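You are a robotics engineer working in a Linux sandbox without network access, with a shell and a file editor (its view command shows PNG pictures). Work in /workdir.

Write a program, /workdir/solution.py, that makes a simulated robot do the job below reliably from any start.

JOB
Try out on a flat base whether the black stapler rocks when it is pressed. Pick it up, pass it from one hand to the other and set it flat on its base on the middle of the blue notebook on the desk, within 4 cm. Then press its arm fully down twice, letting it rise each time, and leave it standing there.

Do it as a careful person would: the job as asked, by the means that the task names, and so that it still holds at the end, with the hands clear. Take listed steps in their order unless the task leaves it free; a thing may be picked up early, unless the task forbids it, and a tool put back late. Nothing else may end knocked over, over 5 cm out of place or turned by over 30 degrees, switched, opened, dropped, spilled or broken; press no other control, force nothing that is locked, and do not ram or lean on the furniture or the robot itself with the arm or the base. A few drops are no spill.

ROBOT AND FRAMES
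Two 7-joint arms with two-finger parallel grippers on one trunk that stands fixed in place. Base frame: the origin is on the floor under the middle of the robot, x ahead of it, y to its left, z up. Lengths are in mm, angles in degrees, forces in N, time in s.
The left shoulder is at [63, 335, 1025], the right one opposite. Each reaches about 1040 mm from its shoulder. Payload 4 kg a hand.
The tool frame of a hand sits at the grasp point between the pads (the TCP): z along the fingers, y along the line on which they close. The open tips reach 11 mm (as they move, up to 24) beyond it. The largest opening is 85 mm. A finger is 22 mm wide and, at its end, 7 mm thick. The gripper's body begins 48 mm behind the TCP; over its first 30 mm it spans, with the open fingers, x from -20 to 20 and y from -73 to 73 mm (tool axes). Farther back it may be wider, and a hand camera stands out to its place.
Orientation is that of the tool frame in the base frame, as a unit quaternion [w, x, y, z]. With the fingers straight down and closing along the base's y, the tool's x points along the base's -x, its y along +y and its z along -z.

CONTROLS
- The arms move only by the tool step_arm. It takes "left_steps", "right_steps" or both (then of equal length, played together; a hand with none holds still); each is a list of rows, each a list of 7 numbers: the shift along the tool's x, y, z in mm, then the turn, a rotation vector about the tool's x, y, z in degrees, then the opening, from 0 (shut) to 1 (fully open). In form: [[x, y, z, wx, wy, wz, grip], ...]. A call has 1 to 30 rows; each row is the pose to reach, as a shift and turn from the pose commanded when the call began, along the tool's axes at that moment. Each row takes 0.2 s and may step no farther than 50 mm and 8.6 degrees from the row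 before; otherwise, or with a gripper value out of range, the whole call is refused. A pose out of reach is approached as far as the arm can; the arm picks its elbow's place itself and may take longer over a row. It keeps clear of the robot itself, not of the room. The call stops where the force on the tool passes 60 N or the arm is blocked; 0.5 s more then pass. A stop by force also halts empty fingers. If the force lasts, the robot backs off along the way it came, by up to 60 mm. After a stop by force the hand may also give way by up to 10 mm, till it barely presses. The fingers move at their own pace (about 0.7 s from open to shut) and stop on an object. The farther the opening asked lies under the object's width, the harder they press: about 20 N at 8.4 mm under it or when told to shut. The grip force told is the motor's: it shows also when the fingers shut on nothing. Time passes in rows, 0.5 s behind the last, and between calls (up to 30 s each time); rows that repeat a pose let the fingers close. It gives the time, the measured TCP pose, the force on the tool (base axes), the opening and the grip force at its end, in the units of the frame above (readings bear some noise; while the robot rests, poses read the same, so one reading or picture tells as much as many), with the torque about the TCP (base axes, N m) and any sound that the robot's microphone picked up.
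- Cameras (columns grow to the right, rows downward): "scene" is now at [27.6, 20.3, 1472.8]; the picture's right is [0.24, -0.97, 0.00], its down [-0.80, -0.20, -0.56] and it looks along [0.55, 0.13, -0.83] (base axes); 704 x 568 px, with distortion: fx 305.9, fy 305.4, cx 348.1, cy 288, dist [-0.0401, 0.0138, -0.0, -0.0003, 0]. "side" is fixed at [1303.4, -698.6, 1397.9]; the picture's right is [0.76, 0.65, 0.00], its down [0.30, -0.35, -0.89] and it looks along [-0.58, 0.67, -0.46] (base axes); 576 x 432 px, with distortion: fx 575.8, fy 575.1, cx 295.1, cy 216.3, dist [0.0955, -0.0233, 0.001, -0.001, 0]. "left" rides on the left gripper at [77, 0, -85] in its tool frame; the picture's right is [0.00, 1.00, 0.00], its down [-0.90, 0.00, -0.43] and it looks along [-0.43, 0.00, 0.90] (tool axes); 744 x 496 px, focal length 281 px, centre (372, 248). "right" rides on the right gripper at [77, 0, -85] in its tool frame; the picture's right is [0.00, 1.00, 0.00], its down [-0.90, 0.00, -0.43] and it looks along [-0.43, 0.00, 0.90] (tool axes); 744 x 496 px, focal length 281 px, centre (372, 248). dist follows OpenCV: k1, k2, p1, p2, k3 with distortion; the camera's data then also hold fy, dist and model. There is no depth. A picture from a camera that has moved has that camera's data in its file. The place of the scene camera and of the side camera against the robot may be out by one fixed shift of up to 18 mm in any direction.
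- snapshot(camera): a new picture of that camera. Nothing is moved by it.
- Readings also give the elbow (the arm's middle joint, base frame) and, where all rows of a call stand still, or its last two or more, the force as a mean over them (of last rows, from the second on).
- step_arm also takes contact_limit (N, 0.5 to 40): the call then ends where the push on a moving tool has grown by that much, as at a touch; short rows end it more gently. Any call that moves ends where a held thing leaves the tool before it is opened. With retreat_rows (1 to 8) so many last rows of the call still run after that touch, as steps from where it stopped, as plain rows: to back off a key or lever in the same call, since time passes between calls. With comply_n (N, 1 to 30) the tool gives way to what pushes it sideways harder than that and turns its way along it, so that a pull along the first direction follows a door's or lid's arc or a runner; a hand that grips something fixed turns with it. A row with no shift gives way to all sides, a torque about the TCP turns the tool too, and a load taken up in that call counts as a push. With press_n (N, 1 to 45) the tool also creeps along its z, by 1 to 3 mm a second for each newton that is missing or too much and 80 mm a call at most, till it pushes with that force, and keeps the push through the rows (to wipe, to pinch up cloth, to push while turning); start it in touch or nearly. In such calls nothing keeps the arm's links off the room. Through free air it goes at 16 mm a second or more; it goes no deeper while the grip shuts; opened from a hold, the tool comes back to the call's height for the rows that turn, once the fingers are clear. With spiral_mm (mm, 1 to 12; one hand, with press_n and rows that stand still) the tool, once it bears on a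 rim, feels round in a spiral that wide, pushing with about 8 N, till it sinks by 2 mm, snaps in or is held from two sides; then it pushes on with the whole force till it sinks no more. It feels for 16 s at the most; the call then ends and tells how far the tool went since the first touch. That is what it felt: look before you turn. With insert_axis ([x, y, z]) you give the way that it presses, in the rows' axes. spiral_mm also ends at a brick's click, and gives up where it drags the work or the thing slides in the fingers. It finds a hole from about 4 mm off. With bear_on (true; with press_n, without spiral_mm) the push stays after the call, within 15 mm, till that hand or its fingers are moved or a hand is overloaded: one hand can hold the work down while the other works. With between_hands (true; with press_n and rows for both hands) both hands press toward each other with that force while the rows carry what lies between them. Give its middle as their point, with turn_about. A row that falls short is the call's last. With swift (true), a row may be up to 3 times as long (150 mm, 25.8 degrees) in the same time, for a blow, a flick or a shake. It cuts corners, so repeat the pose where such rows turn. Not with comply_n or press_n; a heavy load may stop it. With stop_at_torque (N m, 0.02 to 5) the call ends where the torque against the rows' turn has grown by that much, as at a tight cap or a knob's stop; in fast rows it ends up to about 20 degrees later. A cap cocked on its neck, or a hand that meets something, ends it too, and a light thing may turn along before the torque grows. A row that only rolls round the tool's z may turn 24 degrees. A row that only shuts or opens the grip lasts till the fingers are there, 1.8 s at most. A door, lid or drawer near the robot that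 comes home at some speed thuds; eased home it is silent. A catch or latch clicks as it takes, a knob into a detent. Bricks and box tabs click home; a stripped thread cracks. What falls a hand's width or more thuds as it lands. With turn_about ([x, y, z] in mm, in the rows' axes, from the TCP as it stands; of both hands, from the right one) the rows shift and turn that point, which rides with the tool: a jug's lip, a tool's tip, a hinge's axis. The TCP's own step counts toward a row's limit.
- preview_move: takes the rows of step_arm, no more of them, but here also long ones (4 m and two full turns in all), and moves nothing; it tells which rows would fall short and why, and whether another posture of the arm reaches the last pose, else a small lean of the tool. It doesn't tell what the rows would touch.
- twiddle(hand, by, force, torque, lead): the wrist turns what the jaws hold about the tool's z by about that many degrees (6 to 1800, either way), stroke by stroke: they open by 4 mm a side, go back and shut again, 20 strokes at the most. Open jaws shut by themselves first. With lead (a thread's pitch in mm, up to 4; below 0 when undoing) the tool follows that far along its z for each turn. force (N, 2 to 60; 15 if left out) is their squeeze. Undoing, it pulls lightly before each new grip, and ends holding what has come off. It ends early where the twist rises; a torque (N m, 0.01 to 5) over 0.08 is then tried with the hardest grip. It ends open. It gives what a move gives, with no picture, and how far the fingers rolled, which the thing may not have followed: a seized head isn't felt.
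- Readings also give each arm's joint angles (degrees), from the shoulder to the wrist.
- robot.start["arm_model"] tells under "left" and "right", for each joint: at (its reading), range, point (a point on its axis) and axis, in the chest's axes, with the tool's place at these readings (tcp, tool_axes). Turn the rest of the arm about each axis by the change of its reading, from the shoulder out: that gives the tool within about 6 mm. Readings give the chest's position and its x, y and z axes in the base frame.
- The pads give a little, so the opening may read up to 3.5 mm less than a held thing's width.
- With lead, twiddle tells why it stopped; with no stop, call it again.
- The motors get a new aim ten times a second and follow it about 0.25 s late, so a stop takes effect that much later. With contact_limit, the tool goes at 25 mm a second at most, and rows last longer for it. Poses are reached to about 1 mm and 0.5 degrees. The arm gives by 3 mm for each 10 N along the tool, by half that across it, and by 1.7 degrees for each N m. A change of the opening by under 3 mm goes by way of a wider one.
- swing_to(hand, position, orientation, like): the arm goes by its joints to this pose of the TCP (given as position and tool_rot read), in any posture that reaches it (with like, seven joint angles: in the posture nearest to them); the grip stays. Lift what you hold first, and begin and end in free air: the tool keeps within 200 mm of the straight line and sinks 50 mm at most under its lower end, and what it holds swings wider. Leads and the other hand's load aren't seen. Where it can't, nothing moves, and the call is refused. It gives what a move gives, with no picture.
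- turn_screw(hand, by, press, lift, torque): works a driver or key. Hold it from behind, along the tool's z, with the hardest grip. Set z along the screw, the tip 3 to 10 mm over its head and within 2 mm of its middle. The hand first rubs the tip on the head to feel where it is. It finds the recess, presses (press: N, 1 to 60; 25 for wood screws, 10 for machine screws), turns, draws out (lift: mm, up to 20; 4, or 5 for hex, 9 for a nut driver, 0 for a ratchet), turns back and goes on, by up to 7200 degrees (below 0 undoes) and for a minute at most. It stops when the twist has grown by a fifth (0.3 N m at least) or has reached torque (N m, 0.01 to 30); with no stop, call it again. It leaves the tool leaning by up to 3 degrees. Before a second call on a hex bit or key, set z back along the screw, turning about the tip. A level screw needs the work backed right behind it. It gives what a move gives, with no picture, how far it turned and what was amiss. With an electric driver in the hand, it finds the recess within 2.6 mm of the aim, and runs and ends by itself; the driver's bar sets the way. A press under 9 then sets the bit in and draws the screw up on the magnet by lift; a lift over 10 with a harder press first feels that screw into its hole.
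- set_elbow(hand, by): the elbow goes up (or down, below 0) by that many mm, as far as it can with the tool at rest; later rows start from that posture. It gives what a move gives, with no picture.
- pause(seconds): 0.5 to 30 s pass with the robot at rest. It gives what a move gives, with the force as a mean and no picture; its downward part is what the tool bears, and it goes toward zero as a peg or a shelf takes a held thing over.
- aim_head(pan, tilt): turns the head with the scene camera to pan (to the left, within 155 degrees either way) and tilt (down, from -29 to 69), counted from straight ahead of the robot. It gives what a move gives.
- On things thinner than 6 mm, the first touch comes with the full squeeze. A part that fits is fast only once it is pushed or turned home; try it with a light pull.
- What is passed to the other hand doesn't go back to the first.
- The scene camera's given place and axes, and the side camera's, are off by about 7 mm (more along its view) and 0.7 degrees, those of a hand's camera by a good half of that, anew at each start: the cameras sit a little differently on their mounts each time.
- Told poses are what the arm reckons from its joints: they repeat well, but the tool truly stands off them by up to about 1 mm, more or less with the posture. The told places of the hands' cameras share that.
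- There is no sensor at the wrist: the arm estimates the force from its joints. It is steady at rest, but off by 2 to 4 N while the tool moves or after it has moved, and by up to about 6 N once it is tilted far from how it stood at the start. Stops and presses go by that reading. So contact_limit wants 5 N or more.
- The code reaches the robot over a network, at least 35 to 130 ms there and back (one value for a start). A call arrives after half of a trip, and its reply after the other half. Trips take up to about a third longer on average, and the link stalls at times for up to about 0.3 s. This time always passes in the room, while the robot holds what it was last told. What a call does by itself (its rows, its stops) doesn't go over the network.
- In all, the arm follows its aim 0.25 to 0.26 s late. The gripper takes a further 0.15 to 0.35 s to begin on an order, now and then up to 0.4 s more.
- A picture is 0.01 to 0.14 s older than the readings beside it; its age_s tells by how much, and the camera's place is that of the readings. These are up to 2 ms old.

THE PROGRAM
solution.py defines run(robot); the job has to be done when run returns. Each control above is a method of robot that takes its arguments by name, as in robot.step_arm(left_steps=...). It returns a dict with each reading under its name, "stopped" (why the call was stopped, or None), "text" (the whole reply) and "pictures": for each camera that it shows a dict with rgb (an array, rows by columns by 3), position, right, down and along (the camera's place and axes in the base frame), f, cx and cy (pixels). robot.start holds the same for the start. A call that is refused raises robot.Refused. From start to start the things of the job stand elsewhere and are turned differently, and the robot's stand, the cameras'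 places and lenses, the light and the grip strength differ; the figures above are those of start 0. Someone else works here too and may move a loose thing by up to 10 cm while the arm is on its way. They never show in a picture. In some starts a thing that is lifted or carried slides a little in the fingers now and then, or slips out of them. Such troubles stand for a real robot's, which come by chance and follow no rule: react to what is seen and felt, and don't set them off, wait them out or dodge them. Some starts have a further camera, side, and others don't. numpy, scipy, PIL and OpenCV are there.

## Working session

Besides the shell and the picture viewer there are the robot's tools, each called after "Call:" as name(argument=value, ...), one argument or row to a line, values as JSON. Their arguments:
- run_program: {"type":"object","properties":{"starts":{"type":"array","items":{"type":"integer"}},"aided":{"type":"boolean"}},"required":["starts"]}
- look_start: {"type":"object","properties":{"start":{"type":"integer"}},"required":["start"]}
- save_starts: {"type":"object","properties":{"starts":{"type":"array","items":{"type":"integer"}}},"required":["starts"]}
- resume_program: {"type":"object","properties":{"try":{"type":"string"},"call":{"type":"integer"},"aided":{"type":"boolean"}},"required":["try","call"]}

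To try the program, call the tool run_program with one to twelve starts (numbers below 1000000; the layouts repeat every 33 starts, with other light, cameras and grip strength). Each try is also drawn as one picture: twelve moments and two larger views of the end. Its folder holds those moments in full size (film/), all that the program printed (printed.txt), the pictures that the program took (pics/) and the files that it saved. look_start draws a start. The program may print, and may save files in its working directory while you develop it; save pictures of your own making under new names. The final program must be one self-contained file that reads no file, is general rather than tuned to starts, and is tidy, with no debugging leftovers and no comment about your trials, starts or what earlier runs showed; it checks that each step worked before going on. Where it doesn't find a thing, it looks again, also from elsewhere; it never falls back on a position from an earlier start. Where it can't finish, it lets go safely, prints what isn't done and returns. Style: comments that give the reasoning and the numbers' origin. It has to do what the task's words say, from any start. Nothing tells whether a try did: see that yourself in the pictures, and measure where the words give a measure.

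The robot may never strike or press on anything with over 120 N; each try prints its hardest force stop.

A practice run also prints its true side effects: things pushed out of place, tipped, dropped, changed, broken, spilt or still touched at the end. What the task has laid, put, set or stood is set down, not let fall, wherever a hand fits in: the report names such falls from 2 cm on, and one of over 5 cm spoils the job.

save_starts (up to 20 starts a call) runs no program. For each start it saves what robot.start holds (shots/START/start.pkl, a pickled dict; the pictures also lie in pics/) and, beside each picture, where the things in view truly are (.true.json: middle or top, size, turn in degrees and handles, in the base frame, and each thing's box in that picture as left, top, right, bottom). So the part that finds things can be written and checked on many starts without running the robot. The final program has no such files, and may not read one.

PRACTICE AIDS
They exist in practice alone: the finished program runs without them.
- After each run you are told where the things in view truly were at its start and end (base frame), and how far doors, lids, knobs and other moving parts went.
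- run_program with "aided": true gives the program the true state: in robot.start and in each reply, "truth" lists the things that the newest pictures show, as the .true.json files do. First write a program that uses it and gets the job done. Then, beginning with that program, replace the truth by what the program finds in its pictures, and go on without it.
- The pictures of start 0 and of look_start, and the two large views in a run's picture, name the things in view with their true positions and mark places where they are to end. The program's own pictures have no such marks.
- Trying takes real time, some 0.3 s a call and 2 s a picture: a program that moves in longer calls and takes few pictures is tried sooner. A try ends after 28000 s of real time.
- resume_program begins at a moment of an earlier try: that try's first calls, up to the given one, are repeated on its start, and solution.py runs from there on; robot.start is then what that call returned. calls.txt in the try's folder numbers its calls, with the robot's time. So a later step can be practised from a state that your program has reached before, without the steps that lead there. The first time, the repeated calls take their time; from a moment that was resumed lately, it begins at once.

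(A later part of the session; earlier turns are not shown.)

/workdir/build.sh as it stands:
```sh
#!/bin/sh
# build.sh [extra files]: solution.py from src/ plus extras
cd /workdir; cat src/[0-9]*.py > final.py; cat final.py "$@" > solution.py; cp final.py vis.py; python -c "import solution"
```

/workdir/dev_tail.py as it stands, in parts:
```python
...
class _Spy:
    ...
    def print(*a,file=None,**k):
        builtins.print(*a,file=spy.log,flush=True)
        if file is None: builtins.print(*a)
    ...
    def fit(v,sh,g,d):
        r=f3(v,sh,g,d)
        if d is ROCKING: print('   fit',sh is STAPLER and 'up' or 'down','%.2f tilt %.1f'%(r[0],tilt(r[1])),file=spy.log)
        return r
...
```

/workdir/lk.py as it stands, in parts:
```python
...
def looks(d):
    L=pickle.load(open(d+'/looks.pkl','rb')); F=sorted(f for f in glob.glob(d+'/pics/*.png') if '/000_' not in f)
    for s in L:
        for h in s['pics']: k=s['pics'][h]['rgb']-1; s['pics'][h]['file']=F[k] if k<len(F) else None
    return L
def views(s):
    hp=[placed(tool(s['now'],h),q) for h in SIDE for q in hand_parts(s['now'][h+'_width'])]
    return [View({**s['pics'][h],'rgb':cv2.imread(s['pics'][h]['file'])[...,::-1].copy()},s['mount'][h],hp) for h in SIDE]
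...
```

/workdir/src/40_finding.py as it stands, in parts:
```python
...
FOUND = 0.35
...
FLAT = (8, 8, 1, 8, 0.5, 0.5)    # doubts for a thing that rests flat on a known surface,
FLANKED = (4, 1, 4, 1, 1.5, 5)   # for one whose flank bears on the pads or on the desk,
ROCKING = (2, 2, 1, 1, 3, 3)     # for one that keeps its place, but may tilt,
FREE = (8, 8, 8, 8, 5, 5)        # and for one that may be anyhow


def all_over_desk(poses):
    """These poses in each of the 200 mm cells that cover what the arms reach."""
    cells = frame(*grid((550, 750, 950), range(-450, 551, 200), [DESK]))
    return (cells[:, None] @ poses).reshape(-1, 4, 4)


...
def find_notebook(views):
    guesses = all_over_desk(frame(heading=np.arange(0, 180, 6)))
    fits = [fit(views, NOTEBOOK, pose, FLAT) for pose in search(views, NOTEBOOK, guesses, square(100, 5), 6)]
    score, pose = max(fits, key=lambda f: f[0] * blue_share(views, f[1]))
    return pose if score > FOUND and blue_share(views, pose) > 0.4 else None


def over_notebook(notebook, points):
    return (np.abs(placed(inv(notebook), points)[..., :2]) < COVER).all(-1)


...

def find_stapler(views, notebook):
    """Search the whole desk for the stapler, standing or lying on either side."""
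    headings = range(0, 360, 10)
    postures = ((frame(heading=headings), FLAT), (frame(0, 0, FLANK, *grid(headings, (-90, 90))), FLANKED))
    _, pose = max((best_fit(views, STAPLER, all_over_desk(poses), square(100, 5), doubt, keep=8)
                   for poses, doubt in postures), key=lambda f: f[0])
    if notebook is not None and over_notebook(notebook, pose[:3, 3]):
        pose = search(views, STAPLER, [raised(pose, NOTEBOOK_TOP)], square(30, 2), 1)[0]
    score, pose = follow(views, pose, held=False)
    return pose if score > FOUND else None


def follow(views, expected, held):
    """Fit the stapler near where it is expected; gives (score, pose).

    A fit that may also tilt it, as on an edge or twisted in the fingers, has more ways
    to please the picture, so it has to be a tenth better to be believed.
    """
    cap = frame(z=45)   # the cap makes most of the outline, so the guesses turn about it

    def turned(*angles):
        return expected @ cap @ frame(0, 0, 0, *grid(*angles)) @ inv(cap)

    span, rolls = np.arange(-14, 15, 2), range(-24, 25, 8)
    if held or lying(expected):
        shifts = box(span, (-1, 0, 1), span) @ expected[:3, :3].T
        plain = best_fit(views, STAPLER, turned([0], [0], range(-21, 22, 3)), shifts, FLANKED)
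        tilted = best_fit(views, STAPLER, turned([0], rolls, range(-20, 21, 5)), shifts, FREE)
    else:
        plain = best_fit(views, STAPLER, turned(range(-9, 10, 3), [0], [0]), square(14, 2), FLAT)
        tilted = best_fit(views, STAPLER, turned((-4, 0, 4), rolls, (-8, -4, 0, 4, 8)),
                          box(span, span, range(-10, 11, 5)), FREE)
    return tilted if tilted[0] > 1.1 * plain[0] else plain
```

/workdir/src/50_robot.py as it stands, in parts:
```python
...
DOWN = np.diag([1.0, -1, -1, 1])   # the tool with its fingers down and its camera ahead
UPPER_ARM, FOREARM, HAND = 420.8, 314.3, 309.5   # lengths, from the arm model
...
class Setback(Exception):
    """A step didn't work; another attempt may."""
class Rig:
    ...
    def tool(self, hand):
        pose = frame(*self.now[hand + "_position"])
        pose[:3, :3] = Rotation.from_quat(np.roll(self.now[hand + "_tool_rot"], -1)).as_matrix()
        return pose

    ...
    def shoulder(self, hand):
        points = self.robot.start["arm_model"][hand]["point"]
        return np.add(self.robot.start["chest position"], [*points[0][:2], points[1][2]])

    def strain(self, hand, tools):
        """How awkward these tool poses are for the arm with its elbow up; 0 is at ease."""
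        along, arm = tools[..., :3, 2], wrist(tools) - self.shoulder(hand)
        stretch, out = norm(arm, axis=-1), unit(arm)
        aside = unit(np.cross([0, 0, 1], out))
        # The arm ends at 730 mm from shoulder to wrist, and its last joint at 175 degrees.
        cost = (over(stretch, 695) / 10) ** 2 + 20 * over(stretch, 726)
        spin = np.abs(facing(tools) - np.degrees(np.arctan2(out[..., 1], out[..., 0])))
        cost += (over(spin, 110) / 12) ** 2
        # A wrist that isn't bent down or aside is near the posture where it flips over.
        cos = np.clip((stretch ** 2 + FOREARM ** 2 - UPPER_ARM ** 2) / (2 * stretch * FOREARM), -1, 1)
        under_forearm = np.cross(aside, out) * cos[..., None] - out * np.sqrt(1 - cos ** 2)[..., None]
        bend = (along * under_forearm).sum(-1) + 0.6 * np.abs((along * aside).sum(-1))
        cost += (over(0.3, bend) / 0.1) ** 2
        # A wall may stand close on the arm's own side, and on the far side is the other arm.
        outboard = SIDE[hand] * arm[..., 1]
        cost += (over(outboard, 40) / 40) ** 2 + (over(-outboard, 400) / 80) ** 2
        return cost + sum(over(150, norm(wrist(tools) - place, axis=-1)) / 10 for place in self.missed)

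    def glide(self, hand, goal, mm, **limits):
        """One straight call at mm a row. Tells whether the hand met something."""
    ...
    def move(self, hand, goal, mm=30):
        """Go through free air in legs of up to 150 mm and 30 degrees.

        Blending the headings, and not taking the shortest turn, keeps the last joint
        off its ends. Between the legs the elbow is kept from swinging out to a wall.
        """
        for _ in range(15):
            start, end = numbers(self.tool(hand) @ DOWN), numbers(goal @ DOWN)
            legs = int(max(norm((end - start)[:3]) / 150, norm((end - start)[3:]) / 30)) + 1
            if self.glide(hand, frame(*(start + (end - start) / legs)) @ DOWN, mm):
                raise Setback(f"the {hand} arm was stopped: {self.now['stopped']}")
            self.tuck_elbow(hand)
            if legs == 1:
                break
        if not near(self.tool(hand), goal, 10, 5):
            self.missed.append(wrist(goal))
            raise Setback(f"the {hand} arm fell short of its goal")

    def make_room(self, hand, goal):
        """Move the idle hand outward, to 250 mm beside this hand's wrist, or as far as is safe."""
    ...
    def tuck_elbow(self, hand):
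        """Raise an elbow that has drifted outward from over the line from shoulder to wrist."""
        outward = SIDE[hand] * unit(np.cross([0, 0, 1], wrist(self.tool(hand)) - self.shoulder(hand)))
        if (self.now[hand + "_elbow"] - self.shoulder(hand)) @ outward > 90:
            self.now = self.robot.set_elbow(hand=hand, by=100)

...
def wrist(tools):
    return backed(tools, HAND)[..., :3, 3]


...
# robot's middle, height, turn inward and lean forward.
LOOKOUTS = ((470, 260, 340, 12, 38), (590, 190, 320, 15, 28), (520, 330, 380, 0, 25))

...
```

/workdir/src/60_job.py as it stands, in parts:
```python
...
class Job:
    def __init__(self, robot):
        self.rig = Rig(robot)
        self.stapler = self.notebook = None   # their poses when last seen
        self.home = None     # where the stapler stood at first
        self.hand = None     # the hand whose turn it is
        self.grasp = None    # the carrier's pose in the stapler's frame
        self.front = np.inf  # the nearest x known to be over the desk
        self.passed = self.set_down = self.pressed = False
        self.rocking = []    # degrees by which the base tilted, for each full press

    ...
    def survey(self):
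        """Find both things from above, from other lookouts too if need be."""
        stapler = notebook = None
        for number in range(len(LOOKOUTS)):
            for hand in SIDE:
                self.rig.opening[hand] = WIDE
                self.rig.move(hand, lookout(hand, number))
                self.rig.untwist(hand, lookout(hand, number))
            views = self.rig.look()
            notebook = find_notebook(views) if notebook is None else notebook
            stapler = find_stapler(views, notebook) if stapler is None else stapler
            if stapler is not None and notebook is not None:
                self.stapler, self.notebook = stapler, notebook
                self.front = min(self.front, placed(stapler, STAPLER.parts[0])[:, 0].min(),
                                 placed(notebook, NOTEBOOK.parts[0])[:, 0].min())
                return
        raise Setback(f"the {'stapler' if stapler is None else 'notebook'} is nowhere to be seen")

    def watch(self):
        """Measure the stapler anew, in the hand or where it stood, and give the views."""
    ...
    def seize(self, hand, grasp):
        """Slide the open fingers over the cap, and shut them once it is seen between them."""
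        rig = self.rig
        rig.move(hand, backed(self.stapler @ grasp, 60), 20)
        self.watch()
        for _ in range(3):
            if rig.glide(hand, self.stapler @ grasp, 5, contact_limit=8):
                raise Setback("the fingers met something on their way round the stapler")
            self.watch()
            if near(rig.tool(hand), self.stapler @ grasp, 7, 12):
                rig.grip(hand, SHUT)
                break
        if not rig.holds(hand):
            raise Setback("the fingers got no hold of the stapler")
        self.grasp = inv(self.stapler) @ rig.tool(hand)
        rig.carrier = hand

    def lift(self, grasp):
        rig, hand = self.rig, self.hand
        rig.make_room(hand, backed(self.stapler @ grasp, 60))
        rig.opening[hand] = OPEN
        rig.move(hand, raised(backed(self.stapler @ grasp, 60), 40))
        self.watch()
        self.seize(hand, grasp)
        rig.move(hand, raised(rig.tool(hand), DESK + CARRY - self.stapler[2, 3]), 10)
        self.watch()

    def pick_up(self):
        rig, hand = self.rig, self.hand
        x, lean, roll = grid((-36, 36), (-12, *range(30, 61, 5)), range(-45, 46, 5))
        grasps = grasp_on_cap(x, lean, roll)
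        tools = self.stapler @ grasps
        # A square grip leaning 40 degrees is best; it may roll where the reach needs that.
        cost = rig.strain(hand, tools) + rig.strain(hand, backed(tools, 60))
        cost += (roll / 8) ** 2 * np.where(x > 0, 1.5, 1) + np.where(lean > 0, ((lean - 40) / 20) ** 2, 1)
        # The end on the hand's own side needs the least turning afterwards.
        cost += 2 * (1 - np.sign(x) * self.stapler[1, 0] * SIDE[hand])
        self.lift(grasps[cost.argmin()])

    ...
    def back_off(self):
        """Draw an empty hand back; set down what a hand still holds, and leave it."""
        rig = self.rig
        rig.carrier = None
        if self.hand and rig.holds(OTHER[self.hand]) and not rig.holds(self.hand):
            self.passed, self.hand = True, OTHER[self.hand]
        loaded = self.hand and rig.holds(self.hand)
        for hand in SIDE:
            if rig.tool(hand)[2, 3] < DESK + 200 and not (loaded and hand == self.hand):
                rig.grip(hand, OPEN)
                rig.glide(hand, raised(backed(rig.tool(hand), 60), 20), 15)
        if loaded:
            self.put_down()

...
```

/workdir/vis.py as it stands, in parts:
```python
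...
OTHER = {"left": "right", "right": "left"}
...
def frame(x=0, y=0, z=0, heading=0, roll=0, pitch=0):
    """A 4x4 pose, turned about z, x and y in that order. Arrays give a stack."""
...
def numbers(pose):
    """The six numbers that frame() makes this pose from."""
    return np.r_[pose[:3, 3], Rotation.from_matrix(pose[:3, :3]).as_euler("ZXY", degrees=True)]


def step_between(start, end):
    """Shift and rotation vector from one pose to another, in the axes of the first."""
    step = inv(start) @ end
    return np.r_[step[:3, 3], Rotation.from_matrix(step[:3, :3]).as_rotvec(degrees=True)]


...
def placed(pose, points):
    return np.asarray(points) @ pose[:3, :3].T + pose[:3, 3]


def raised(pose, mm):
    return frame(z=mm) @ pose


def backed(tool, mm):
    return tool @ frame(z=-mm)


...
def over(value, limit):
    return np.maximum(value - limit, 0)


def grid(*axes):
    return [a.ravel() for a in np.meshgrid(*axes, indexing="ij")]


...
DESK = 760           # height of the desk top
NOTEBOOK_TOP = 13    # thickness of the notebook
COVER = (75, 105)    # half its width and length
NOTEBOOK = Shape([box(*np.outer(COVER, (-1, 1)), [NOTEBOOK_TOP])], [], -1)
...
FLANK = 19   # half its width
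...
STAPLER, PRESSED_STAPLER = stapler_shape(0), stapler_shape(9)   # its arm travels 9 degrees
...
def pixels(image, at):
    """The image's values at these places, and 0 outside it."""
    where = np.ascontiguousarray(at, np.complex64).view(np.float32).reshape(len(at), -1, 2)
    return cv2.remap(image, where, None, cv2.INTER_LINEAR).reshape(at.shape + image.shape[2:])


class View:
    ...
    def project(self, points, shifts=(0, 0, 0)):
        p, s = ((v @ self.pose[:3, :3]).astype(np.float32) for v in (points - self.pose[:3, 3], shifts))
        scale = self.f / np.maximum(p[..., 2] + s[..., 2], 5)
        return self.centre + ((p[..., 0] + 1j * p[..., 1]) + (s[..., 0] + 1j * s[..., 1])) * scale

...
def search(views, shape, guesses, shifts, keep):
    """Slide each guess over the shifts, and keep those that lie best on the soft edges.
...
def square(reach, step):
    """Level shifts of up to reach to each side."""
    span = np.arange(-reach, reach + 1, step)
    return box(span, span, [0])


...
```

```bash
cd /workdir && cat > t6.py <<'E'
import glob,re,numpy as np
n=0
for r in sorted(glob.glob('runs/*/log.txt')):
    t=open(r).read()
    nb=[np.array(eval(m))[:2] for m in re.findall(r'find_notebook (\[.*\])',t)]
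    st=[np.array(eval(m))[[0,1,3]] for m in re.findall(r'find_stapler (\[.*\])',t)]
    if not nb: continue
    n+=1
    d=max(np.linalg.norm(x-nb[0]) for x in nb)
    if d>12 or 'no longer where' in t: print(r[5:-8],'nb moved',round(d),'| stapler',st[0].round(),(st[1]-st[0]).round() if len(st)>1 else None, re.findall('Setback: (.*)',t)[:1])
print(n)
E
python3 t6.py
```

```text
011_start103 nb moved 3 | stapler [810.  40.  19.] [-41. -81. -26.] ['the stapler is no longer where it was.']
011_start107 nb moved 3 | stapler [546. 175.   7.] [-22.  68.  37.] ['the stapler is no longer where it was.']
012_start138 nb moved 1 | stapler [810. 202.  92.] [-78. -10.  33.] ['the stapler is no longer where it was.']
012_start156 nb moved 4 | stapler [788. 410. -12.] [-41. -74. -19.] ['the stapler slipped out of the fingers.']
013_start167 nb moved 5 | stapler [ 801.  286. -109.] [23. 77. -1.] ['the stapler is no longer where it was.']
013_start193 nb moved 1 | stapler [844. 192.  11.] [-44. -13.   3.] ['the stapler slipped out of the fingers.']
014_start107 nb moved 6 | stapler [545. 176.   7.] [69. 21.  3.] ['the stapler is no longer where it was.']
015_start107 nb moved 4 | stapler [546. 175.   7.] [-21.  54.  30.] ['the stapler is no longer where it was.']
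016_start100 nb moved 1 | stapler [640. 360. -41.] [ 106. -241.    1.] ['TEST before.']
016_start107 nb moved 9 | stapler [545. 176.   7.] [-19. -70. -27.] ['the stapler is no longer where it was.']
017_start106 nb moved 4 | stapler [767. 110. 144.] [-68. -57.  26.] ['the stapler is no longer where it was.']
018_start207 nb moved 1 | stapler [597. -70.  73.] [ 87.   7. -23.] ['the stapler is no longer where it was.']
018_start209 nb moved 1 | stapler [796. 145.   1.] [-2. 48. 23.] ['the stapler is no longer where it was.']
018_start217 nb moved 3 | stapler [823. 187. 173.] [ 11.  70. -32.] ['the stapler is no longer where it was.']
020_start207 nb moved 3 | stapler [597. -70.  72.] [ 5. 18.  1.] ['the stapler slipped out of the fingers.']
020_start221 nb moved 4 | stapler [795.  73. -77.] [ 8. 50.  5.] ['the stapler is no longer where it was.']
020_start230 nb moved 4 | stapler [930. -70. 173.] [ 81. -28.   2.] ['the stapler is no longer where it was.']
020_start238 nb moved 4 | stapler [776. 119. 144.] [ 14.  80. -21.] ['the stapler is no longer where it was.']
63
```

```bash
cd /workdir && cp -r src src_v020 && python3 - <<'E'
import re
def sub(f,a,b):
    t=open(f).read(); assert t.count(a)==1,(f,a,t.count(a)); open(f,'w').write(t.replace(a,b))
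f='src/40_finding.py'
sub(f,'''def all_over_desk(poses):
    """These poses in each of the 200 mm cells that cover what the arms reach."""
    cells = frame(*grid((550, 750, 950), range(-450, 551, 200), [DESK]))
    return (cells[:, None] @ poses).reshape(-1, 4, 4)
''','''# The middles of the 200 mm cells that cover what the arms reach of the desk.
DESK_CELLS = frame(*grid((550, 750, 950), range(-450, 551, 200), [DESK]))


def fits_in_cells(views, shape, cells, poses, doubt, keep):
    """The most promising fits of the shape, in any of these poses, anywhere in the cells."""
    guesses = (cells[..., None, :, :] @ poses).reshape(-1, 4, 4)
    return [fit(views, shape, pose, doubt) for pose in search(views, shape, guesses, square(100, 5), keep)]
''')
sub(f,'''# and for one that may be anyhow


# The middles''','''# and for one that may be anyhow

# The middles''')
sub(f,'''    guesses = all_over_desk(frame(heading=np.arange(0, 180, 6)))
    fits = [fit(views, NOTEBOOK, pose, FLAT) for pose in search(views, NOTEBOOK, guesses, square(100, 5), 6)]
''','''    fits = fits_in_cells(views, NOTEBOOK, DESK_CELLS, frame(heading=range(0, 180, 6)), FLAT, 6)
''')
t=open(f).read()
a=t.index('def find_stapler'); b=t.index('def follow')
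t=t[:a]+'''def find_stapler(views, notebook):
    """Search the desk and the notebook for the stapler, standing or lying on either side."""
    def weighed(score, pose):   # a dark gap can pass for the stapler in one camera, but not in both
        corners = placed(pose, np.vstack(STAPLER.parts))
        return score * np.sqrt(np.mean([pixels(view.shown, view.project(corners)) for view in views]))

    headings, fits = range(0, 360, 10), []
    for poses, doubt in ((frame(heading=headings), FLAT),
                         (frame(0, 0, FLANK, *grid(headings, (-90, 90))), FLANKED)):
        fits += fits_in_cells(views, STAPLER, DESK_CELLS, poses, doubt, 8)
        fits += fits_in_cells(views, STAPLER, raised(notebook, NOTEBOOK_TOP), poses, doubt, 2)
    _, pose = max(fits, key=lambda f: weighed(*f))
    score, pose = follow(views, pose, held=False)
    return pose if weighed(score, pose) > FOUND else None


'''+t[b:]
open(f,'w').write(t)
f='src/60_job.py'
sub(f,'''        stapler = notebook = None
        for number''','''        notebook = None
        for number''')
sub(f,'''            stapler = find_stapler(views, notebook) if stapler is None else stapler
            if stapler is not None and notebook is not None:''','''            stapler = None if notebook is None else find_stapler(views, notebook)
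            if stapler is not None:''')
sub(f,'''{'stapler' if stapler is None else 'notebook'}''','''{'notebook' if notebook is None else 'stapler'}''')
E
./build.sh dev_tail.py; cat > t7.py <<'E'
from lk import *
import time,vis,sys
from multiprocessing import Pool
def job(r):
    out=[]
    try: L=looks(r)
    except Exception: return out
    for i,s in enumerate(L):
        if s['tag']!='survey' or 'found' not in s or s['pics']['left']['file'] is None or s['pics']['right']['file'] is None: continue
        V=views(s); t=time.time(); nb=find_notebook(V); st=find_stapler(V,nb); dt=time.time()-t
        old=s['found'][1]
        d=None if st is None else step_between(old,st)
        out.append((r[5:],i,None if st is None else (round(norm(d[:3]),1),round(norm(d[3:]),1)),round(s['found'][0],2),round(dt,1),None if st is None else numbers(st)))
    return out
if __name__=='__main__':
    R=sorted(glob.glob('runs/018_*')+glob.glob('runs/020_*')+glob.glob('runs/017_*'))
    n=0;ts=[]
    with Pool(2) as p:
        for o in p.imap(job,R):
            for x in o:
                n+=1; ts.append(x[4])
                if x[2] is None or x[2][0]>3 or x[2][1]>2: print(*x,flush=True)
    print(n,np.mean(ts))
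E
OMP_NUM_THREADS=1 timeout 560 python3 t7.py
```

```text
017_start100 40 (np.float64(12.1), np.float64(0.2)) 0.65 11.2 [ 700.2  -12.6  761.8 -120.3    0.1   -0. ]
018_start213 16 (np.float64(4.4), np.float64(0.8)) 0.56 12.0 [ 932.5 -123.4  760.6   55.5   -0.     0. ]
018_start215 16 (np.float64(12.3), np.float64(0.3)) 0.62 11.5 [714.2 -49.6 761.9  60.5   0.1   0.1]
020_start228 16 (np.float64(15.0), np.float64(0.2)) 0.6 10.7 [ 884.4 -125.4  761.4   60.6    0.     0. ]
020_start230 3 None 0.5 11.1 None
020_start230 6 None 0.5 11.2 None
020_start230 9 None 0.49 10.6 None
020_start230 12 None 0.5 11.1 None
020_start230 15 None 0.5 11.2 None
020_start230 18 None 0.5 10.8 None
020_start230 21 None 0.48 11.7 None
020_start230 24 None 0.5 11.1 None
020_start230 27 None 0.51 11.0 None
020_start231 16 (np.float64(14.1), np.float64(0.3)) 0.62 10.6 [ 778.7    7.3  761.5 -120.7    0.1    0.1]
020_start234 16 (np.float64(13.6), np.float64(0.1)) 0.6 11.7 [ 724.2 -237.5  761.4 -135.1    0.     0.2]
020_start239 21 (np.float64(793.5), np.float64(174.7)) 0.43 11.1 [ 832.5 -160.7  773.8   34.5   -0.1    0.5]
020_start239 22 (np.float64(794.5), np.float64(175.3)) 0.43 10.8 [ 832.6 -160.7  773.9   34.4   -0.1    0.5]
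87 11.117241379310345
```

```bash
cd /workdir && python3 - <<'E'
def sub(f,a,b):
    t=open(f).read(); assert t.count(a)==1,(f,a,t.count(a)); open(f,'w').write(t.replace(a,b))
f='src/40_finding.py'
t=open(f).read()
a=t.index('def find_stapler'); b=t.index('def follow')
t=t[:a]+'''def find_stapler(views, notebook):
    """Search the desk and the notebook for the stapler, standing or lying on either side."""
    def weighed(score, pose):   # a dark gap can pass for it in one camera, but hardly in both
        corners = placed(pose, np.vstack(STAPLER.parts))
        in_sight = np.mean([pixels(view.shown, view.project(corners)) for view in views])
        return score * (0.5 + 0.5 * in_sight)

    headings, fits = range(0, 360, 10), []
    postures = (frame(heading=headings), FLAT), (frame(0, 0, FLANK, *grid(headings, (-90, 90))), FLANKED)
    for poses, doubt in postures:
        on_desk = fits_in_cells(views, STAPLER, DESK_CELLS, poses, doubt, 8)
        on_cover = fits_in_cells(views, STAPLER, raised(notebook, NOTEBOOK_TOP), poses, doubt, 2)
        # Height is seen poorly, so what lies under a fit decides which height is right.
        fits += [f for f in on_desk if not over_notebook(notebook, f[1][:3, 3])]
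        fits += [f for f in on_cover if over_notebook(notebook, f[1][:3, 3], margin=20)]
    _, pose = max(fits, key=lambda f: weighed(*f))
    score, pose = follow(views, pose, held=False)
    return pose if weighed(score, pose) > FOUND else None


'''+t[b:]
open(f,'w').write(t)
sub(f,'''def over_notebook(notebook, points):
    return (np.abs(placed(inv(notebook), points)[..., :2]) < COVER).all(-1)''','''def over_notebook(notebook, points, margin=0):
    return (np.abs(placed(inv(notebook), points)[..., :2]) - margin < COVER).all(-1)''')
f='src/50_robot.py'
sub(f,'(590, 190, 320, 15, 28)','(540, 190, 370, 12, 42)')
sub(f,'''        for _ in range(15):
            start, end = numbers(self.tool(hand) @ DOWN), numbers(goal @ DOWN)
            legs = int(max(norm((end - start)[:3]) / 150, norm((end - start)[3:]) / 30)) + 1
            if self.glide(hand, frame(*(start + (end - start) / legs)) @ DOWN, mm):
                raise Setback(f"the {hand} arm was stopped: {self.now['stopped']}")
            self.tuck_elbow(hand)
            if legs == 1:
                break
''','''        start, end = numbers(self.tool(hand) @ DOWN), numbers(goal @ DOWN)
        legs = int(max(norm((end - start)[:3]) / 150, norm((end - start)[3:]) / 30)) + 1
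        for stage in np.linspace(start, end, legs + 1)[1:]:
            if self.glide(hand, frame(*stage) @ DOWN, mm):
                raise Setback(f"the {hand} arm was stopped: {self.now['stopped']}")
            self.tuck_elbow(hand)
''')
sub(f,'''    def strain(self, hand, tools):''','''    def reaches(self, hand, tool):
        return norm(wrist(tool) - self.shoulder(hand)) < UPPER_ARM + FOREARM

    def strain(self, hand, tools):''')
f='src/60_job.py'
sub(f,'''        for _ in range(3):
            if rig.glide(hand, self.stapler @ grasp, 5, contact_limit=8):
                raise Setback("the fingers met something on their way round the stapler")
            self.watch()
''','''        # A stretched arm may feel a touch that isn't there, so the cameras have the last word.
        for _ in range(4):
            rig.glide(hand, self.stapler @ grasp, 5, contact_limit=8)
            self.watch()
''')
sub(f,'''        rig.make_room(hand, backed(self.stapler @ grasp, 60))
''','''        if not rig.reaches(hand, self.stapler @ grasp):
            raise Setback(f"the stapler is beyond the {hand} arm's reach")
        rig.make_room(hand, backed(self.stapler @ grasp, 60))
''')
sub(f,'''grid((-36, 36), (-12''','''grid((-50, -36, 36, 50), (-12''')
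sub(f,'''        # A square grip leaning 40 degrees is best; it may roll where the reach needs that.
        cost = rig.strain(hand, tools) + rig.strain(hand, backed(tools, 60))
''','''        # Best is a square grip near the middle, leaning 40 degrees; the others reach farther.
        cost = rig.strain(hand, tools) + rig.strain(hand, backed(tools, 60)) + over(np.abs(x), 36) / 2
''')
E
./build.sh dev_tail.py;  OMP_NUM_THREADS=1 timeout 570 python3 t7.py
```

```text
020_start230 21 None 0.48 10.4 None
020_start239 21 (np.float64(793.5), np.float64(174.7)) 0.43 9.7 [ 832.5 -160.7  773.8   34.5   -0.1    0.5]
020_start239 22 (np.float64(794.5), np.float64(175.3)) 0.43 10.0 [ 832.6 -160.7  773.9   34.4   -0.1    0.5]
87 9.077011494252872
```

```bash
cd /workdir && python3 - <<'E'
def sub(f,a,b):
    t=open(f).read(); assert t.count(a)==1,(f,a,t.count(a)); open(f,'w').write(t.replace(a,b))
f='src/60_job.py'
sub(f,'''            self.passed, self.hand = True, OTHER[self.hand]
        loaded''','''            self.passed, self.hand = True, OTHER[self.hand]
            self.grasp = inv(self.stapler) @ rig.tool(self.hand)
        loaded''')
E
./build.sh dev_tail.py
```

```text
(no output)
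```

Call:
run_program(
  starts=[230,263,296,329,362,272,305,338,306,249,246,255],
)

```text
start 230: the program ran to its end; ended at 150 s after 91 calls; force stops 0; side effects: none; picture: runs/021_start230/film.png
truly, at the start (base frame, mm): stapler middle [926.0, -71.0, 776.0], turned 173.0 degrees; notebook middle [851.0, -363.0, 766.0], turned -153.0 degrees; stapler arm middle [925.0, -71.0, 801.0], turned to -0.0 degrees (shut 0.0, open 9.0)
truly, at the end (base frame, mm): stapler middle [851.0, -364.0, 789.0], turned 25.0 degrees; notebook middle [851.0, -363.0, 766.0], turned -153.0 degrees; stapler arm middle [852.0, -364.0, 814.0], turned to -0.0 degrees (shut 0.0, open 9.0)
truly, parts that move: stapler arm turns from 0 (shut) to 9 (open) degrees: -0 at the start, -0 to 9 on the way, -0 at the end; front wheel turns from 0 (shut) to 360 (open) degrees: 0 at the start, 0 to 0 on the way, 0 at the end; rear wheel turns from 0 (shut) to 360 (open) degrees: 0 at the start, 0 to 0 on the way, 0 at the end
Done: the stapler stands 15 mm from the notebook's middle, and wasn't seen to rock when pressed.
elbow 459 low scores [0.49, 0.5, 0.51]

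start 263: the program ran to its end; ended at 180 s after 115 calls; force stops 0; side effects: none; picture: runs/021_start263/film.png
truly, at the start (base frame, mm): stapler middle [926.0, -71.0, 776.0], turned 173.0 degrees; notebook middle [851.0, -363.0, 766.0], turned -153.0 degrees; stapler arm middle [925.0, -71.0, 801.0], turned to -0.0 degrees (shut 0.0, open 9.0)
truly, at the end (base frame, mm): stapler middle [852.0, -362.0, 789.0], turned 25.0 degrees; notebook middle [851.0, -363.0, 766.0], turned -153.0 degrees; stapler arm middle [853.0, -361.0, 814.0], turned to -0.0 degrees (shut 0.0, open 9.0)
truly, parts that move: stapler arm turns from 0 (shut) to 9 (open) degrees: -0 at the start, -0 to 9 on the way, -0 at the end; front wheel turns from 0 (shut) to 360 (open) degrees: 0 at the start, 0 to 0 on the way, 0 at the end; rear wheel turns from 0 (shut) to 360 (open) degrees: 0 at the start, 0 to 0 on the way, 0 at the end
Setback: the stapler slipped out of the fingers.
Done: the stapler stands 7 mm from the notebook's middle, and wasn't seen to rock when pressed.
elbow 475 low scores [0.52, 0.52, 0.53]

start 296: the program ran to its end; ended at 143 s after 91 calls; force stops 0; side effects: none; picture: runs/021_start296/film.png
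truly, at the start (base frame, mm): stapler middle [926.0, -71.0, 776.0], turned 173.0 degrees; notebook middle [851.0, -363.0, 766.0], turned -153.0 degrees; stapler arm middle [925.0, -71.0, 801.0], turned to -0.0 degrees (shut 0.0, open 9.0)
truly, at the end (base frame, mm): stapler middle [852.0, -364.0, 789.0], turned 25.0 degrees; notebook middle [851.0, -363.0, 766.0], turned -153.0 degrees; stapler arm middle [853.0, -364.0, 814.0], turned to -0.0 degrees (shut 0.0, open 9.0)
truly, parts that move: stapler arm turns from 0 (shut) to 9 (open) degrees: -0 at the start, -0 to 9 on the way, -0 at the end; front wheel turns from 0 (shut) to 360 (open) degrees: 0 at the start, 0 to 0 on the way, 0 at the end; rear wheel turns from 0 (shut) to 360 (open) degrees: 0 at the start, 0 to 0 on the way, 0 at the end
Done: the stapler stands 5 mm from the notebook's middle, and wasn't seen to rock when pressed.
elbow 454 low scores [0.46, 0.47, 0.47]

start 329: the program ran to its end; ended at 307 s after 193 calls; force stops 0; side effects: none; picture: runs/021_start329/film.png
truly, at the start (base frame, mm): stapler middle [926.0, -71.0, 776.0], turned 173.0 degrees; notebook middle [851.0, -363.0, 766.0], turned -153.0 degrees; stapler arm middle [925.0, -71.0, 801.0], turned to -0.0 degrees (shut 0.0, open 9.0)
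truly, at the end (base frame, mm): stapler middle [850.0, -364.0, 789.0], turned 25.0 degrees; notebook middle [851.0, -363.0, 766.0], turned -153.0 degrees; stapler arm middle [852.0, -364.0, 814.0], turned to -0.0 degrees (shut 0.0, open 9.0)
truly, parts that move: stapler arm turns from 0 (shut) to 9 (open) degrees: -0 at the start, -0 to 9 on the way, -0 at the end; front wheel turns from 0 (shut) to 360 (open) degrees: 0 at the start, 0 to 0 on the way, 0 at the end; rear wheel turns from 0 (shut) to 360 (open) degrees: 0 at the start, 0 to 0 on the way, 0 at the end
Setback: the stapler slipped out of the fingers.
Setback: the stapler slipped out of the fingers.
Setback: the stapler slipped out of the fingers.
Setback: the stapler slipped out of the fingers.
Done: the stapler stands 4 mm from the notebook's middle, and wasn't seen to rock when pressed.
elbow 523 low scores [0.24, 0.44, 0.46]

start 362: the program ran to its end; ended at 144 s after 90 calls; force stops 0; side effects: none; picture: runs/021_start362/film.png
truly, at the start (base frame, mm): stapler middle [926.0, -71.0, 776.0], turned 173.0 degrees; notebook middle [851.0, -363.0, 766.0], turned -153.0 degrees; stapler arm middle [925.0, -71.0, 801.0], turned to -0.0 degrees (shut 0.0, open 9.0)
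truly, at the end (base frame, mm): stapler middle [849.0, -364.0, 789.0], turned 25.0 degrees; notebook middle [851.0, -363.0, 766.0], turned -153.0 degrees; stapler arm middle [850.0, -363.0, 814.0], turned to -0.0 degrees (shut 0.0, open 9.0)
truly, parts that move: stapler arm turns from 0 (shut) to 9 (open) degrees: -0 at the start, -0 to 9 on the way, -0 at the end; front wheel turns from 0 (shut) to 360 (open) degrees: 0 at the start, 0 to 0 on the way, 0 at the end; rear wheel turns from 0 (shut) to 360 (open) degrees: 0 at the start, 0 to 0 on the way, 0 at the end
Done: the stapler stands 5 mm from the notebook's middle, and wasn't seen to rock when pressed.
elbow 509 low scores [0.53, 0.53, 0.53]

start 272: the program ran to its end; ended at 171 s after 110 calls; force stops 0; side effects: none; picture: runs/021_start272/film.png
truly, at the start (base frame, mm): stapler middle [545.0, 176.0, 776.0], turned 7.0 degrees; notebook middle [828.0, -157.0, 766.0], turned -93.0 degrees; stapler arm middle [546.0, 176.0, 801.0], turned to -0.0 degrees (shut 0.0, open 9.0); toy car middle [700.0, 290.0, 773.0], turned -70.0 degrees; rear wheel middle [693.0, 310.0, 766.0], turned to 0.0 degrees (shut 0.0, open 360.0); front wheel middle [707.0, 270.0, 766.0], turned to 0.0 degrees (shut 0.0, open 360.0); coin middle [700.0, 150.0, 761.0], turned -90.0 degrees; eraser middle [685.0, 60.0, 766.0], turned -60.0 degrees; letter block middle [810.0, 250.0, 777.0], turned -102.0 degrees; baseball cap middle [791.0, 436.0, 811.0], turned -65.0 degrees; coin middle [780.0, 150.0, 761.0], turned -90.0 degrees; pencil middle [760.0, -10.0, 764.0], turned -8.0 degrees
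truly, at the end (base frame, mm): stapler middle [829.0, -158.0, 789.0], turned 40.0 degrees; notebook middle [828.0, -157.0, 766.0], turned -93.0 degrees; stapler arm middle [831.0, -157.0, 814.0], turned to -0.0 degrees (shut 0.0, open 9.0); toy car middle [700.0, 290.0, 773.0], turned -70.0 degrees; rear wheel middle [693.0, 310.0, 766.0], turned to 0.0 degrees (shut 0.0, open 360.0); front wheel middle [707.0, 270.0, 766.0], turned to 0.0 degrees (shut 0.0, open 360.0); tumbler middle [730.0, -370.0, 806.0], turned -90.0 degrees; coin middle [700.0, 150.0, 761.0], turned -90.0 degrees; lid middle [830.0, -470.0, 970.0], turned -90.0 degrees; eraser middle [685.0, 60.0, 766.0], turned -60.0 degrees
truly, parts that move: stapler arm turns from 0 (shut) to 9 (open) degrees: -0 at the start, -0 to 9 on the way, -0 at the end; rear wheel turns from 0 (shut) to 360 (open) degrees: 0 at the start, 0 to 0 on the way, 0 at the end; front wheel turns from 0 (shut) to 360 (open) degrees: 0 at the start, 0 to 0 on the way, 0 at the end; right hutch drawer slides from 0 (shut) to 150 (open) mm: 0 at the start, 0 to 0 on the way, 0 at the end; radio volume knob turns from 0 (shut) to 270 (open) degrees: 0 at the start, 0 to 0 on the way, 0 at the end
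Setback: the stapler slipped out of the fingers.
Done: the stapler stands 5 mm from the notebook's middle, and wasn't seen to rock when pressed.
elbow 408 low scores [0.4, 0.42, 0.44]

start 305: the program ran to its end; ended at 130 s after 86 calls; force stops 0; side effects: none; picture: runs/021_start305/film.png
truly, at the start (base frame, mm): stapler middle [545.0, 176.0, 776.0], turned 7.0 degrees; notebook middle [828.0, -157.0, 766.0], turned -93.0 degrees; stapler arm middle [546.0, 176.0, 801.0], turned to -0.0 degrees (shut 0.0, open 9.0); toy car middle [700.0, 290.0, 773.0], turned -70.0 degrees; rear wheel middle [693.0, 310.0, 766.0], turned to 0.0 degrees (shut 0.0, open 360.0); front wheel middle [707.0, 270.0, 766.0], turned to 0.0 degrees (shut 0.0, open 360.0); coin middle [700.0, 150.0, 761.0], turned -90.0 degrees; eraser middle [685.0, 60.0, 766.0], turned -60.0 degrees; coin middle [780.0, 150.0, 761.0], turned -90.0 degrees; letter block middle [810.0, 250.0, 777.0], turned -102.0 degrees; baseball cap middle [791.0, 436.0, 811.0], turned -65.0 degrees; coin middle [790.0, 95.0, 761.0], turned -90.0 degrees; pencil middle [760.0, -10.0, 764.0], turned -8.0 degrees
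truly, at the end (base frame, mm): stapler middle [830.0, -158.0, 789.0], turned 40.0 degrees; notebook middle [828.0, -157.0, 766.0], turned -93.0 degrees; stapler arm middle [832.0, -158.0, 814.0], turned to -0.0 degrees (shut 0.0, open 9.0); toy car middle [700.0, 290.0, 773.0], turned -70.0 degrees; rear wheel middle [693.0, 310.0, 766.0], turned to 0.0 degrees (shut 0.0, open 360.0); front wheel middle [707.0, 270.0, 766.0], turned to 0.0 degrees (shut 0.0, open 360.0); tumbler middle [730.0, -370.0, 806.0], turned -90.0 degrees; coin middle [700.0, 150.0, 761.0], turned -90.0 degrees; lid middle [830.0, -470.0, 970.0], turned -90.0 degrees; eraser middle [685.0, 60.0, 766.0], turned -60.0 degrees
truly, parts that move: stapler arm turns from 0 (shut) to 9 (open) degrees: -0 at the start, -0 to 9 on the way, -0 at the end; rear wheel turns from 0 (shut) to 360 (open) degrees: 0 at the start, 0 to 0 on the way, 0 at the end; front wheel turns from 0 (shut) to 360 (open) degrees: 0 at the start, 0 to 0 on the way, 0 at the end; right hutch drawer slides from 0 (shut) to 150 (open) mm: 0 at the start, 0 to 0 on the way, 0 at the end
Done: the stapler stands 8 mm from the notebook's middle, and wasn't seen to rock when pressed.
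elbow 409 low scores [0.45, 0.47, 0.56]

start 338: the program ran to its end; ended at 133 s after 86 calls; force stops 0; side effects: none; picture: runs/021_start338/film.png
truly, at the start (base frame, mm): stapler middle [545.0, 176.0, 776.0], turned 7.0 degrees; notebook middle [828.0, -157.0, 766.0], turned -93.0 degrees; stapler arm middle [546.0, 176.0, 801.0], turned to -0.0 degrees (shut 0.0, open 9.0); rear wheel middle [693.0, 310.0, 766.0], turned to 0.0 degrees (shut 0.0, open 360.0); toy car middle [700.0, 290.0, 773.0], turned -70.0 degrees; front wheel middle [707.0, 270.0, 766.0], turned to 0.0 degrees (shut 0.0, open 360.0); baseball cap middle [791.0, 436.0, 811.0], turned -65.0 degrees; coin middle [700.0, 150.0, 761.0], turned -90.0 degrees; eraser middle [685.0, 60.0, 766.0], turned -60.0 degrees; letter block middle [810.0, 250.0, 777.0], turned -102.0 degrees; pencil middle [760.0, -10.0, 764.0], turned -8.0 degrees; coin middle [780.0, 150.0, 761.0], turned -90.0 degrees
truly, at the end (base frame, mm): stapler middle [830.0, -159.0, 789.0], turned 40.0 degrees; notebook middle [828.0, -157.0, 766.0], turned -93.0 degrees; stapler arm middle [831.0, -158.0, 814.0], turned to -0.0 degrees (shut 0.0, open 9.0); toy car middle [700.0, 290.0, 773.0], turned -70.0 degrees; rear wheel middle [693.0, 310.0, 766.0], turned to 0.0 degrees (shut 0.0, open 360.0); front wheel middle [707.0, 270.0, 766.0], turned to 0.0 degrees (shut 0.0, open 360.0); tumbler middle [730.0, -370.0, 806.0], turned -90.0 degrees; coin middle [700.0, 150.0, 761.0], turned -90.0 degrees; lid middle [830.0, -470.0, 970.0], turned -90.0 degrees; eraser middle [685.0, 60.0, 766.0], turned -60.0 degrees
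truly, parts that move: stapler arm turns from 0 (shut) to 9 (open) degrees: -0 at the start, -0 to 9 on the way, -0 at the end; rear wheel turns from 0 (shut) to 360 (open) degrees: 0 at the start, 0 to 0 on the way, 0 at the end; front wheel turns from 0 (shut) to 360 (open) degrees: 0 at the start, 0 to 0 on the way, 0 at the end; right hutch drawer slides from 0 (shut) to 150 (open) mm: 0 at the start, 0 to 0 on the way, 0 at the end; radio volume knob turns from 0 (shut) to 270 (open) degrees: 0 at the start, 0 to 0 on the way, 0 at the end
Done: the stapler stands 8 mm from the notebook's middle, and wasn't seen to rock when pressed.
elbow 406 low scores [0.5, 0.55, 0.58]

start 306: the program ran to its end; ended at 129 s after 85 calls; force stops 0; side effects: none; picture: runs/021_start306/film.png
truly, at the start (base frame, mm): stapler middle [597.0, -72.0, 776.0], turned 72.0 degrees; notebook middle [827.0, -154.0, 766.0], turned 94.0 degrees; stapler arm middle [597.0, -71.0, 801.0], turned to -0.0 degrees (shut 0.0, open 9.0); eraser middle [835.0, 110.0, 766.0], turned -60.0 degrees; coin middle [850.0, 200.0, 761.0], turned -90.0 degrees
truly, at the end (base frame, mm): stapler middle [827.0, -149.0, 789.0], turned 50.0 degrees; notebook middle [827.0, -154.0, 766.0], turned 94.0 degrees; stapler arm middle [828.0, -148.0, 814.0], turned to -0.0 degrees (shut 0.0, open 9.0)
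truly, parts that move: stapler arm turns from 0 (shut) to 9 (open) degrees: -0 at the start, -0 to 9 on the way, -0 at the end; front wheel turns from 0 (shut) to 360 (open) degrees: 0 at the start, 0 to 0 on the way, 0 at the end; rear wheel turns from 0 (shut) to 360 (open) degrees: 0 at the start, 0 to 0 on the way, 0 at the end; right hutch drawer slides from 0 (shut) to 150 (open) mm: 0 at the start, 0 to 0 on the way, 0 at the end; radio volume knob turns from 0 (shut) to 270 (open) degrees: 0 at the start, 0 to 0 on the way, 0 at the end
Done: the stapler stands 7 mm from the notebook's middle, and wasn't seen to rock when pressed.
elbow 388 low scores [0.53, 0.55, 0.58]

start 249: the program ran to its end; ended at 167 s after 107 calls; force stops 0; side effects: none; picture: runs/021_start249/film.png
truly, at the start (base frame, mm): stapler middle [827.0, 314.0, 776.0], turned -178.0 degrees; notebook middle [928.0, -83.0, 766.0], turned 99.0 degrees; stapler arm middle [826.0, 314.0, 801.0], turned to -0.0 degrees (shut 0.0, open 9.0)
truly, at the end (base frame, mm): stapler middle [930.0, -79.0, 789.0], turned 50.0 degrees; notebook middle [928.0, -83.0, 766.0], turned 99.0 degrees; stapler arm middle [931.0, -78.0, 814.0], turned to -0.0 degrees (shut 0.0, open 9.0)
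truly, parts that move: stapler arm turns from 0 (shut) to 9 (open) degrees: -0 at the start, -0 to 9 on the way, -0 at the end; rear wheel turns from 0 (shut) to 360 (open) degrees: 0 at the start, 0 to 0 on the way, 0 at the end; front wheel turns from 0 (shut) to 360 (open) degrees: 0 at the start, 0 to 0 on the way, 0 at the end; right hutch drawer slides from 0 (shut) to 150 (open) mm: 0 at the start, 0 to 0 on the way, 0 at the end; radio volume knob turns from 0 (shut) to 270 (open) degrees: 0 at the start, 0 to 0 on the way, 0 at the end; radio tuning knob turns from 0 (shut) to 270 (open) degrees: 0 at the start, 0 to 0 on the way, 0 at the end
Setback: the stapler is no longer where it was.
Done: the stapler stands 5 mm from the notebook's middle, and wasn't seen to rock when pressed.
elbow 428 low scores [0.22, 0.38, 0.41]

start 246: the program ran to its end; ended at 253 s after 158 calls; force stops 0; side effects: none; picture: runs/021_start246/film.png
truly, at the start (base frame, mm): stapler middle [804.0, 247.0, 776.0], turned -120.0 degrees; notebook middle [918.0, -125.0, 766.0], turned 52.0 degrees; stapler arm middle [803.0, 246.0, 801.0], turned to -0.0 degrees (shut 0.0, open 9.0)
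truly, at the end (base frame, mm): stapler middle [923.0, -124.0, 789.0], turned 56.0 degrees; notebook middle [918.0, -125.0, 766.0], turned 52.0 degrees; stapler arm middle [924.0, -123.0, 814.0], turned to -0.0 degrees (shut 0.0, open 9.0)
truly, parts that move: stapler arm turns from 0 (shut) to 9 (open) degrees: -0 at the start, -0 to 9 on the way, -0 at the end; front wheel turns from 0 (shut) to 360 (open) degrees: 0 at the start, 0 to 0 on the way, 0 at the end; rear wheel turns from 0 (shut) to 360 (open) degrees: 0 at the start, 0 to 0 on the way, 0 at the end; right hutch drawer slides from 0 (shut) to 150 (open) mm: 0 at the start, 0 to 0 on the way, 0 at the end; radio volume knob turns from 0 (shut) to 270 (open) degrees: 0 at the start, 0 to 0 on the way, 0 at the end
Setback: the stapler slipped out of the fingers.
Setback: the stapler slipped out of the fingers.
Setback: the stapler slipped out of the fingers.
Done: the stapler stands 7 mm from the notebook's middle, and wasn't seen to rock when pressed.
elbow 409 low scores [0.39, 0.4, 0.4]

start 255: the program ran to its end; ended at 165 s after 107 calls; force stops 0; side effects: none; picture: runs/021_start255/film.png
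truly, at the start (base frame, mm): stapler middle [787.0, 408.0, 776.0], turned -12.0 degrees; notebook middle [844.0, 50.0, 766.0], turned 88.0 degrees; stapler arm middle [788.0, 408.0, 801.0], turned to -0.0 degrees (shut 0.0, open 9.0)
truly, at the end (base frame, mm): stapler middle [846.0, 56.0, 789.0], turned -120.0 degrees; notebook middle [844.0, 50.0, 766.0], turned 88.0 degrees; stapler arm middle [845.0, 55.0, 814.0], turned to -0.0 degrees (shut 0.0, open 9.0)
truly, parts that move: stapler arm turns from 0 (shut) to 9 (open) degrees: -0 at the start, -0 to 9 on the way, -0 at the end; rear wheel turns from 0 (shut) to 360 (open) degrees: 0 at the start, 0 to 0 on the way, 0 at the end; front wheel turns from 0 (shut) to 360 (open) degrees: 0 at the start, 0 to 0 on the way, 0 at the end
Setback: the stapler is no longer where it was.
Done: the stapler stands 6 mm from the notebook's middle, and wasn't seen to rock when pressed.
elbow 423 low scores [0.19, 0.53, 0.53]
```

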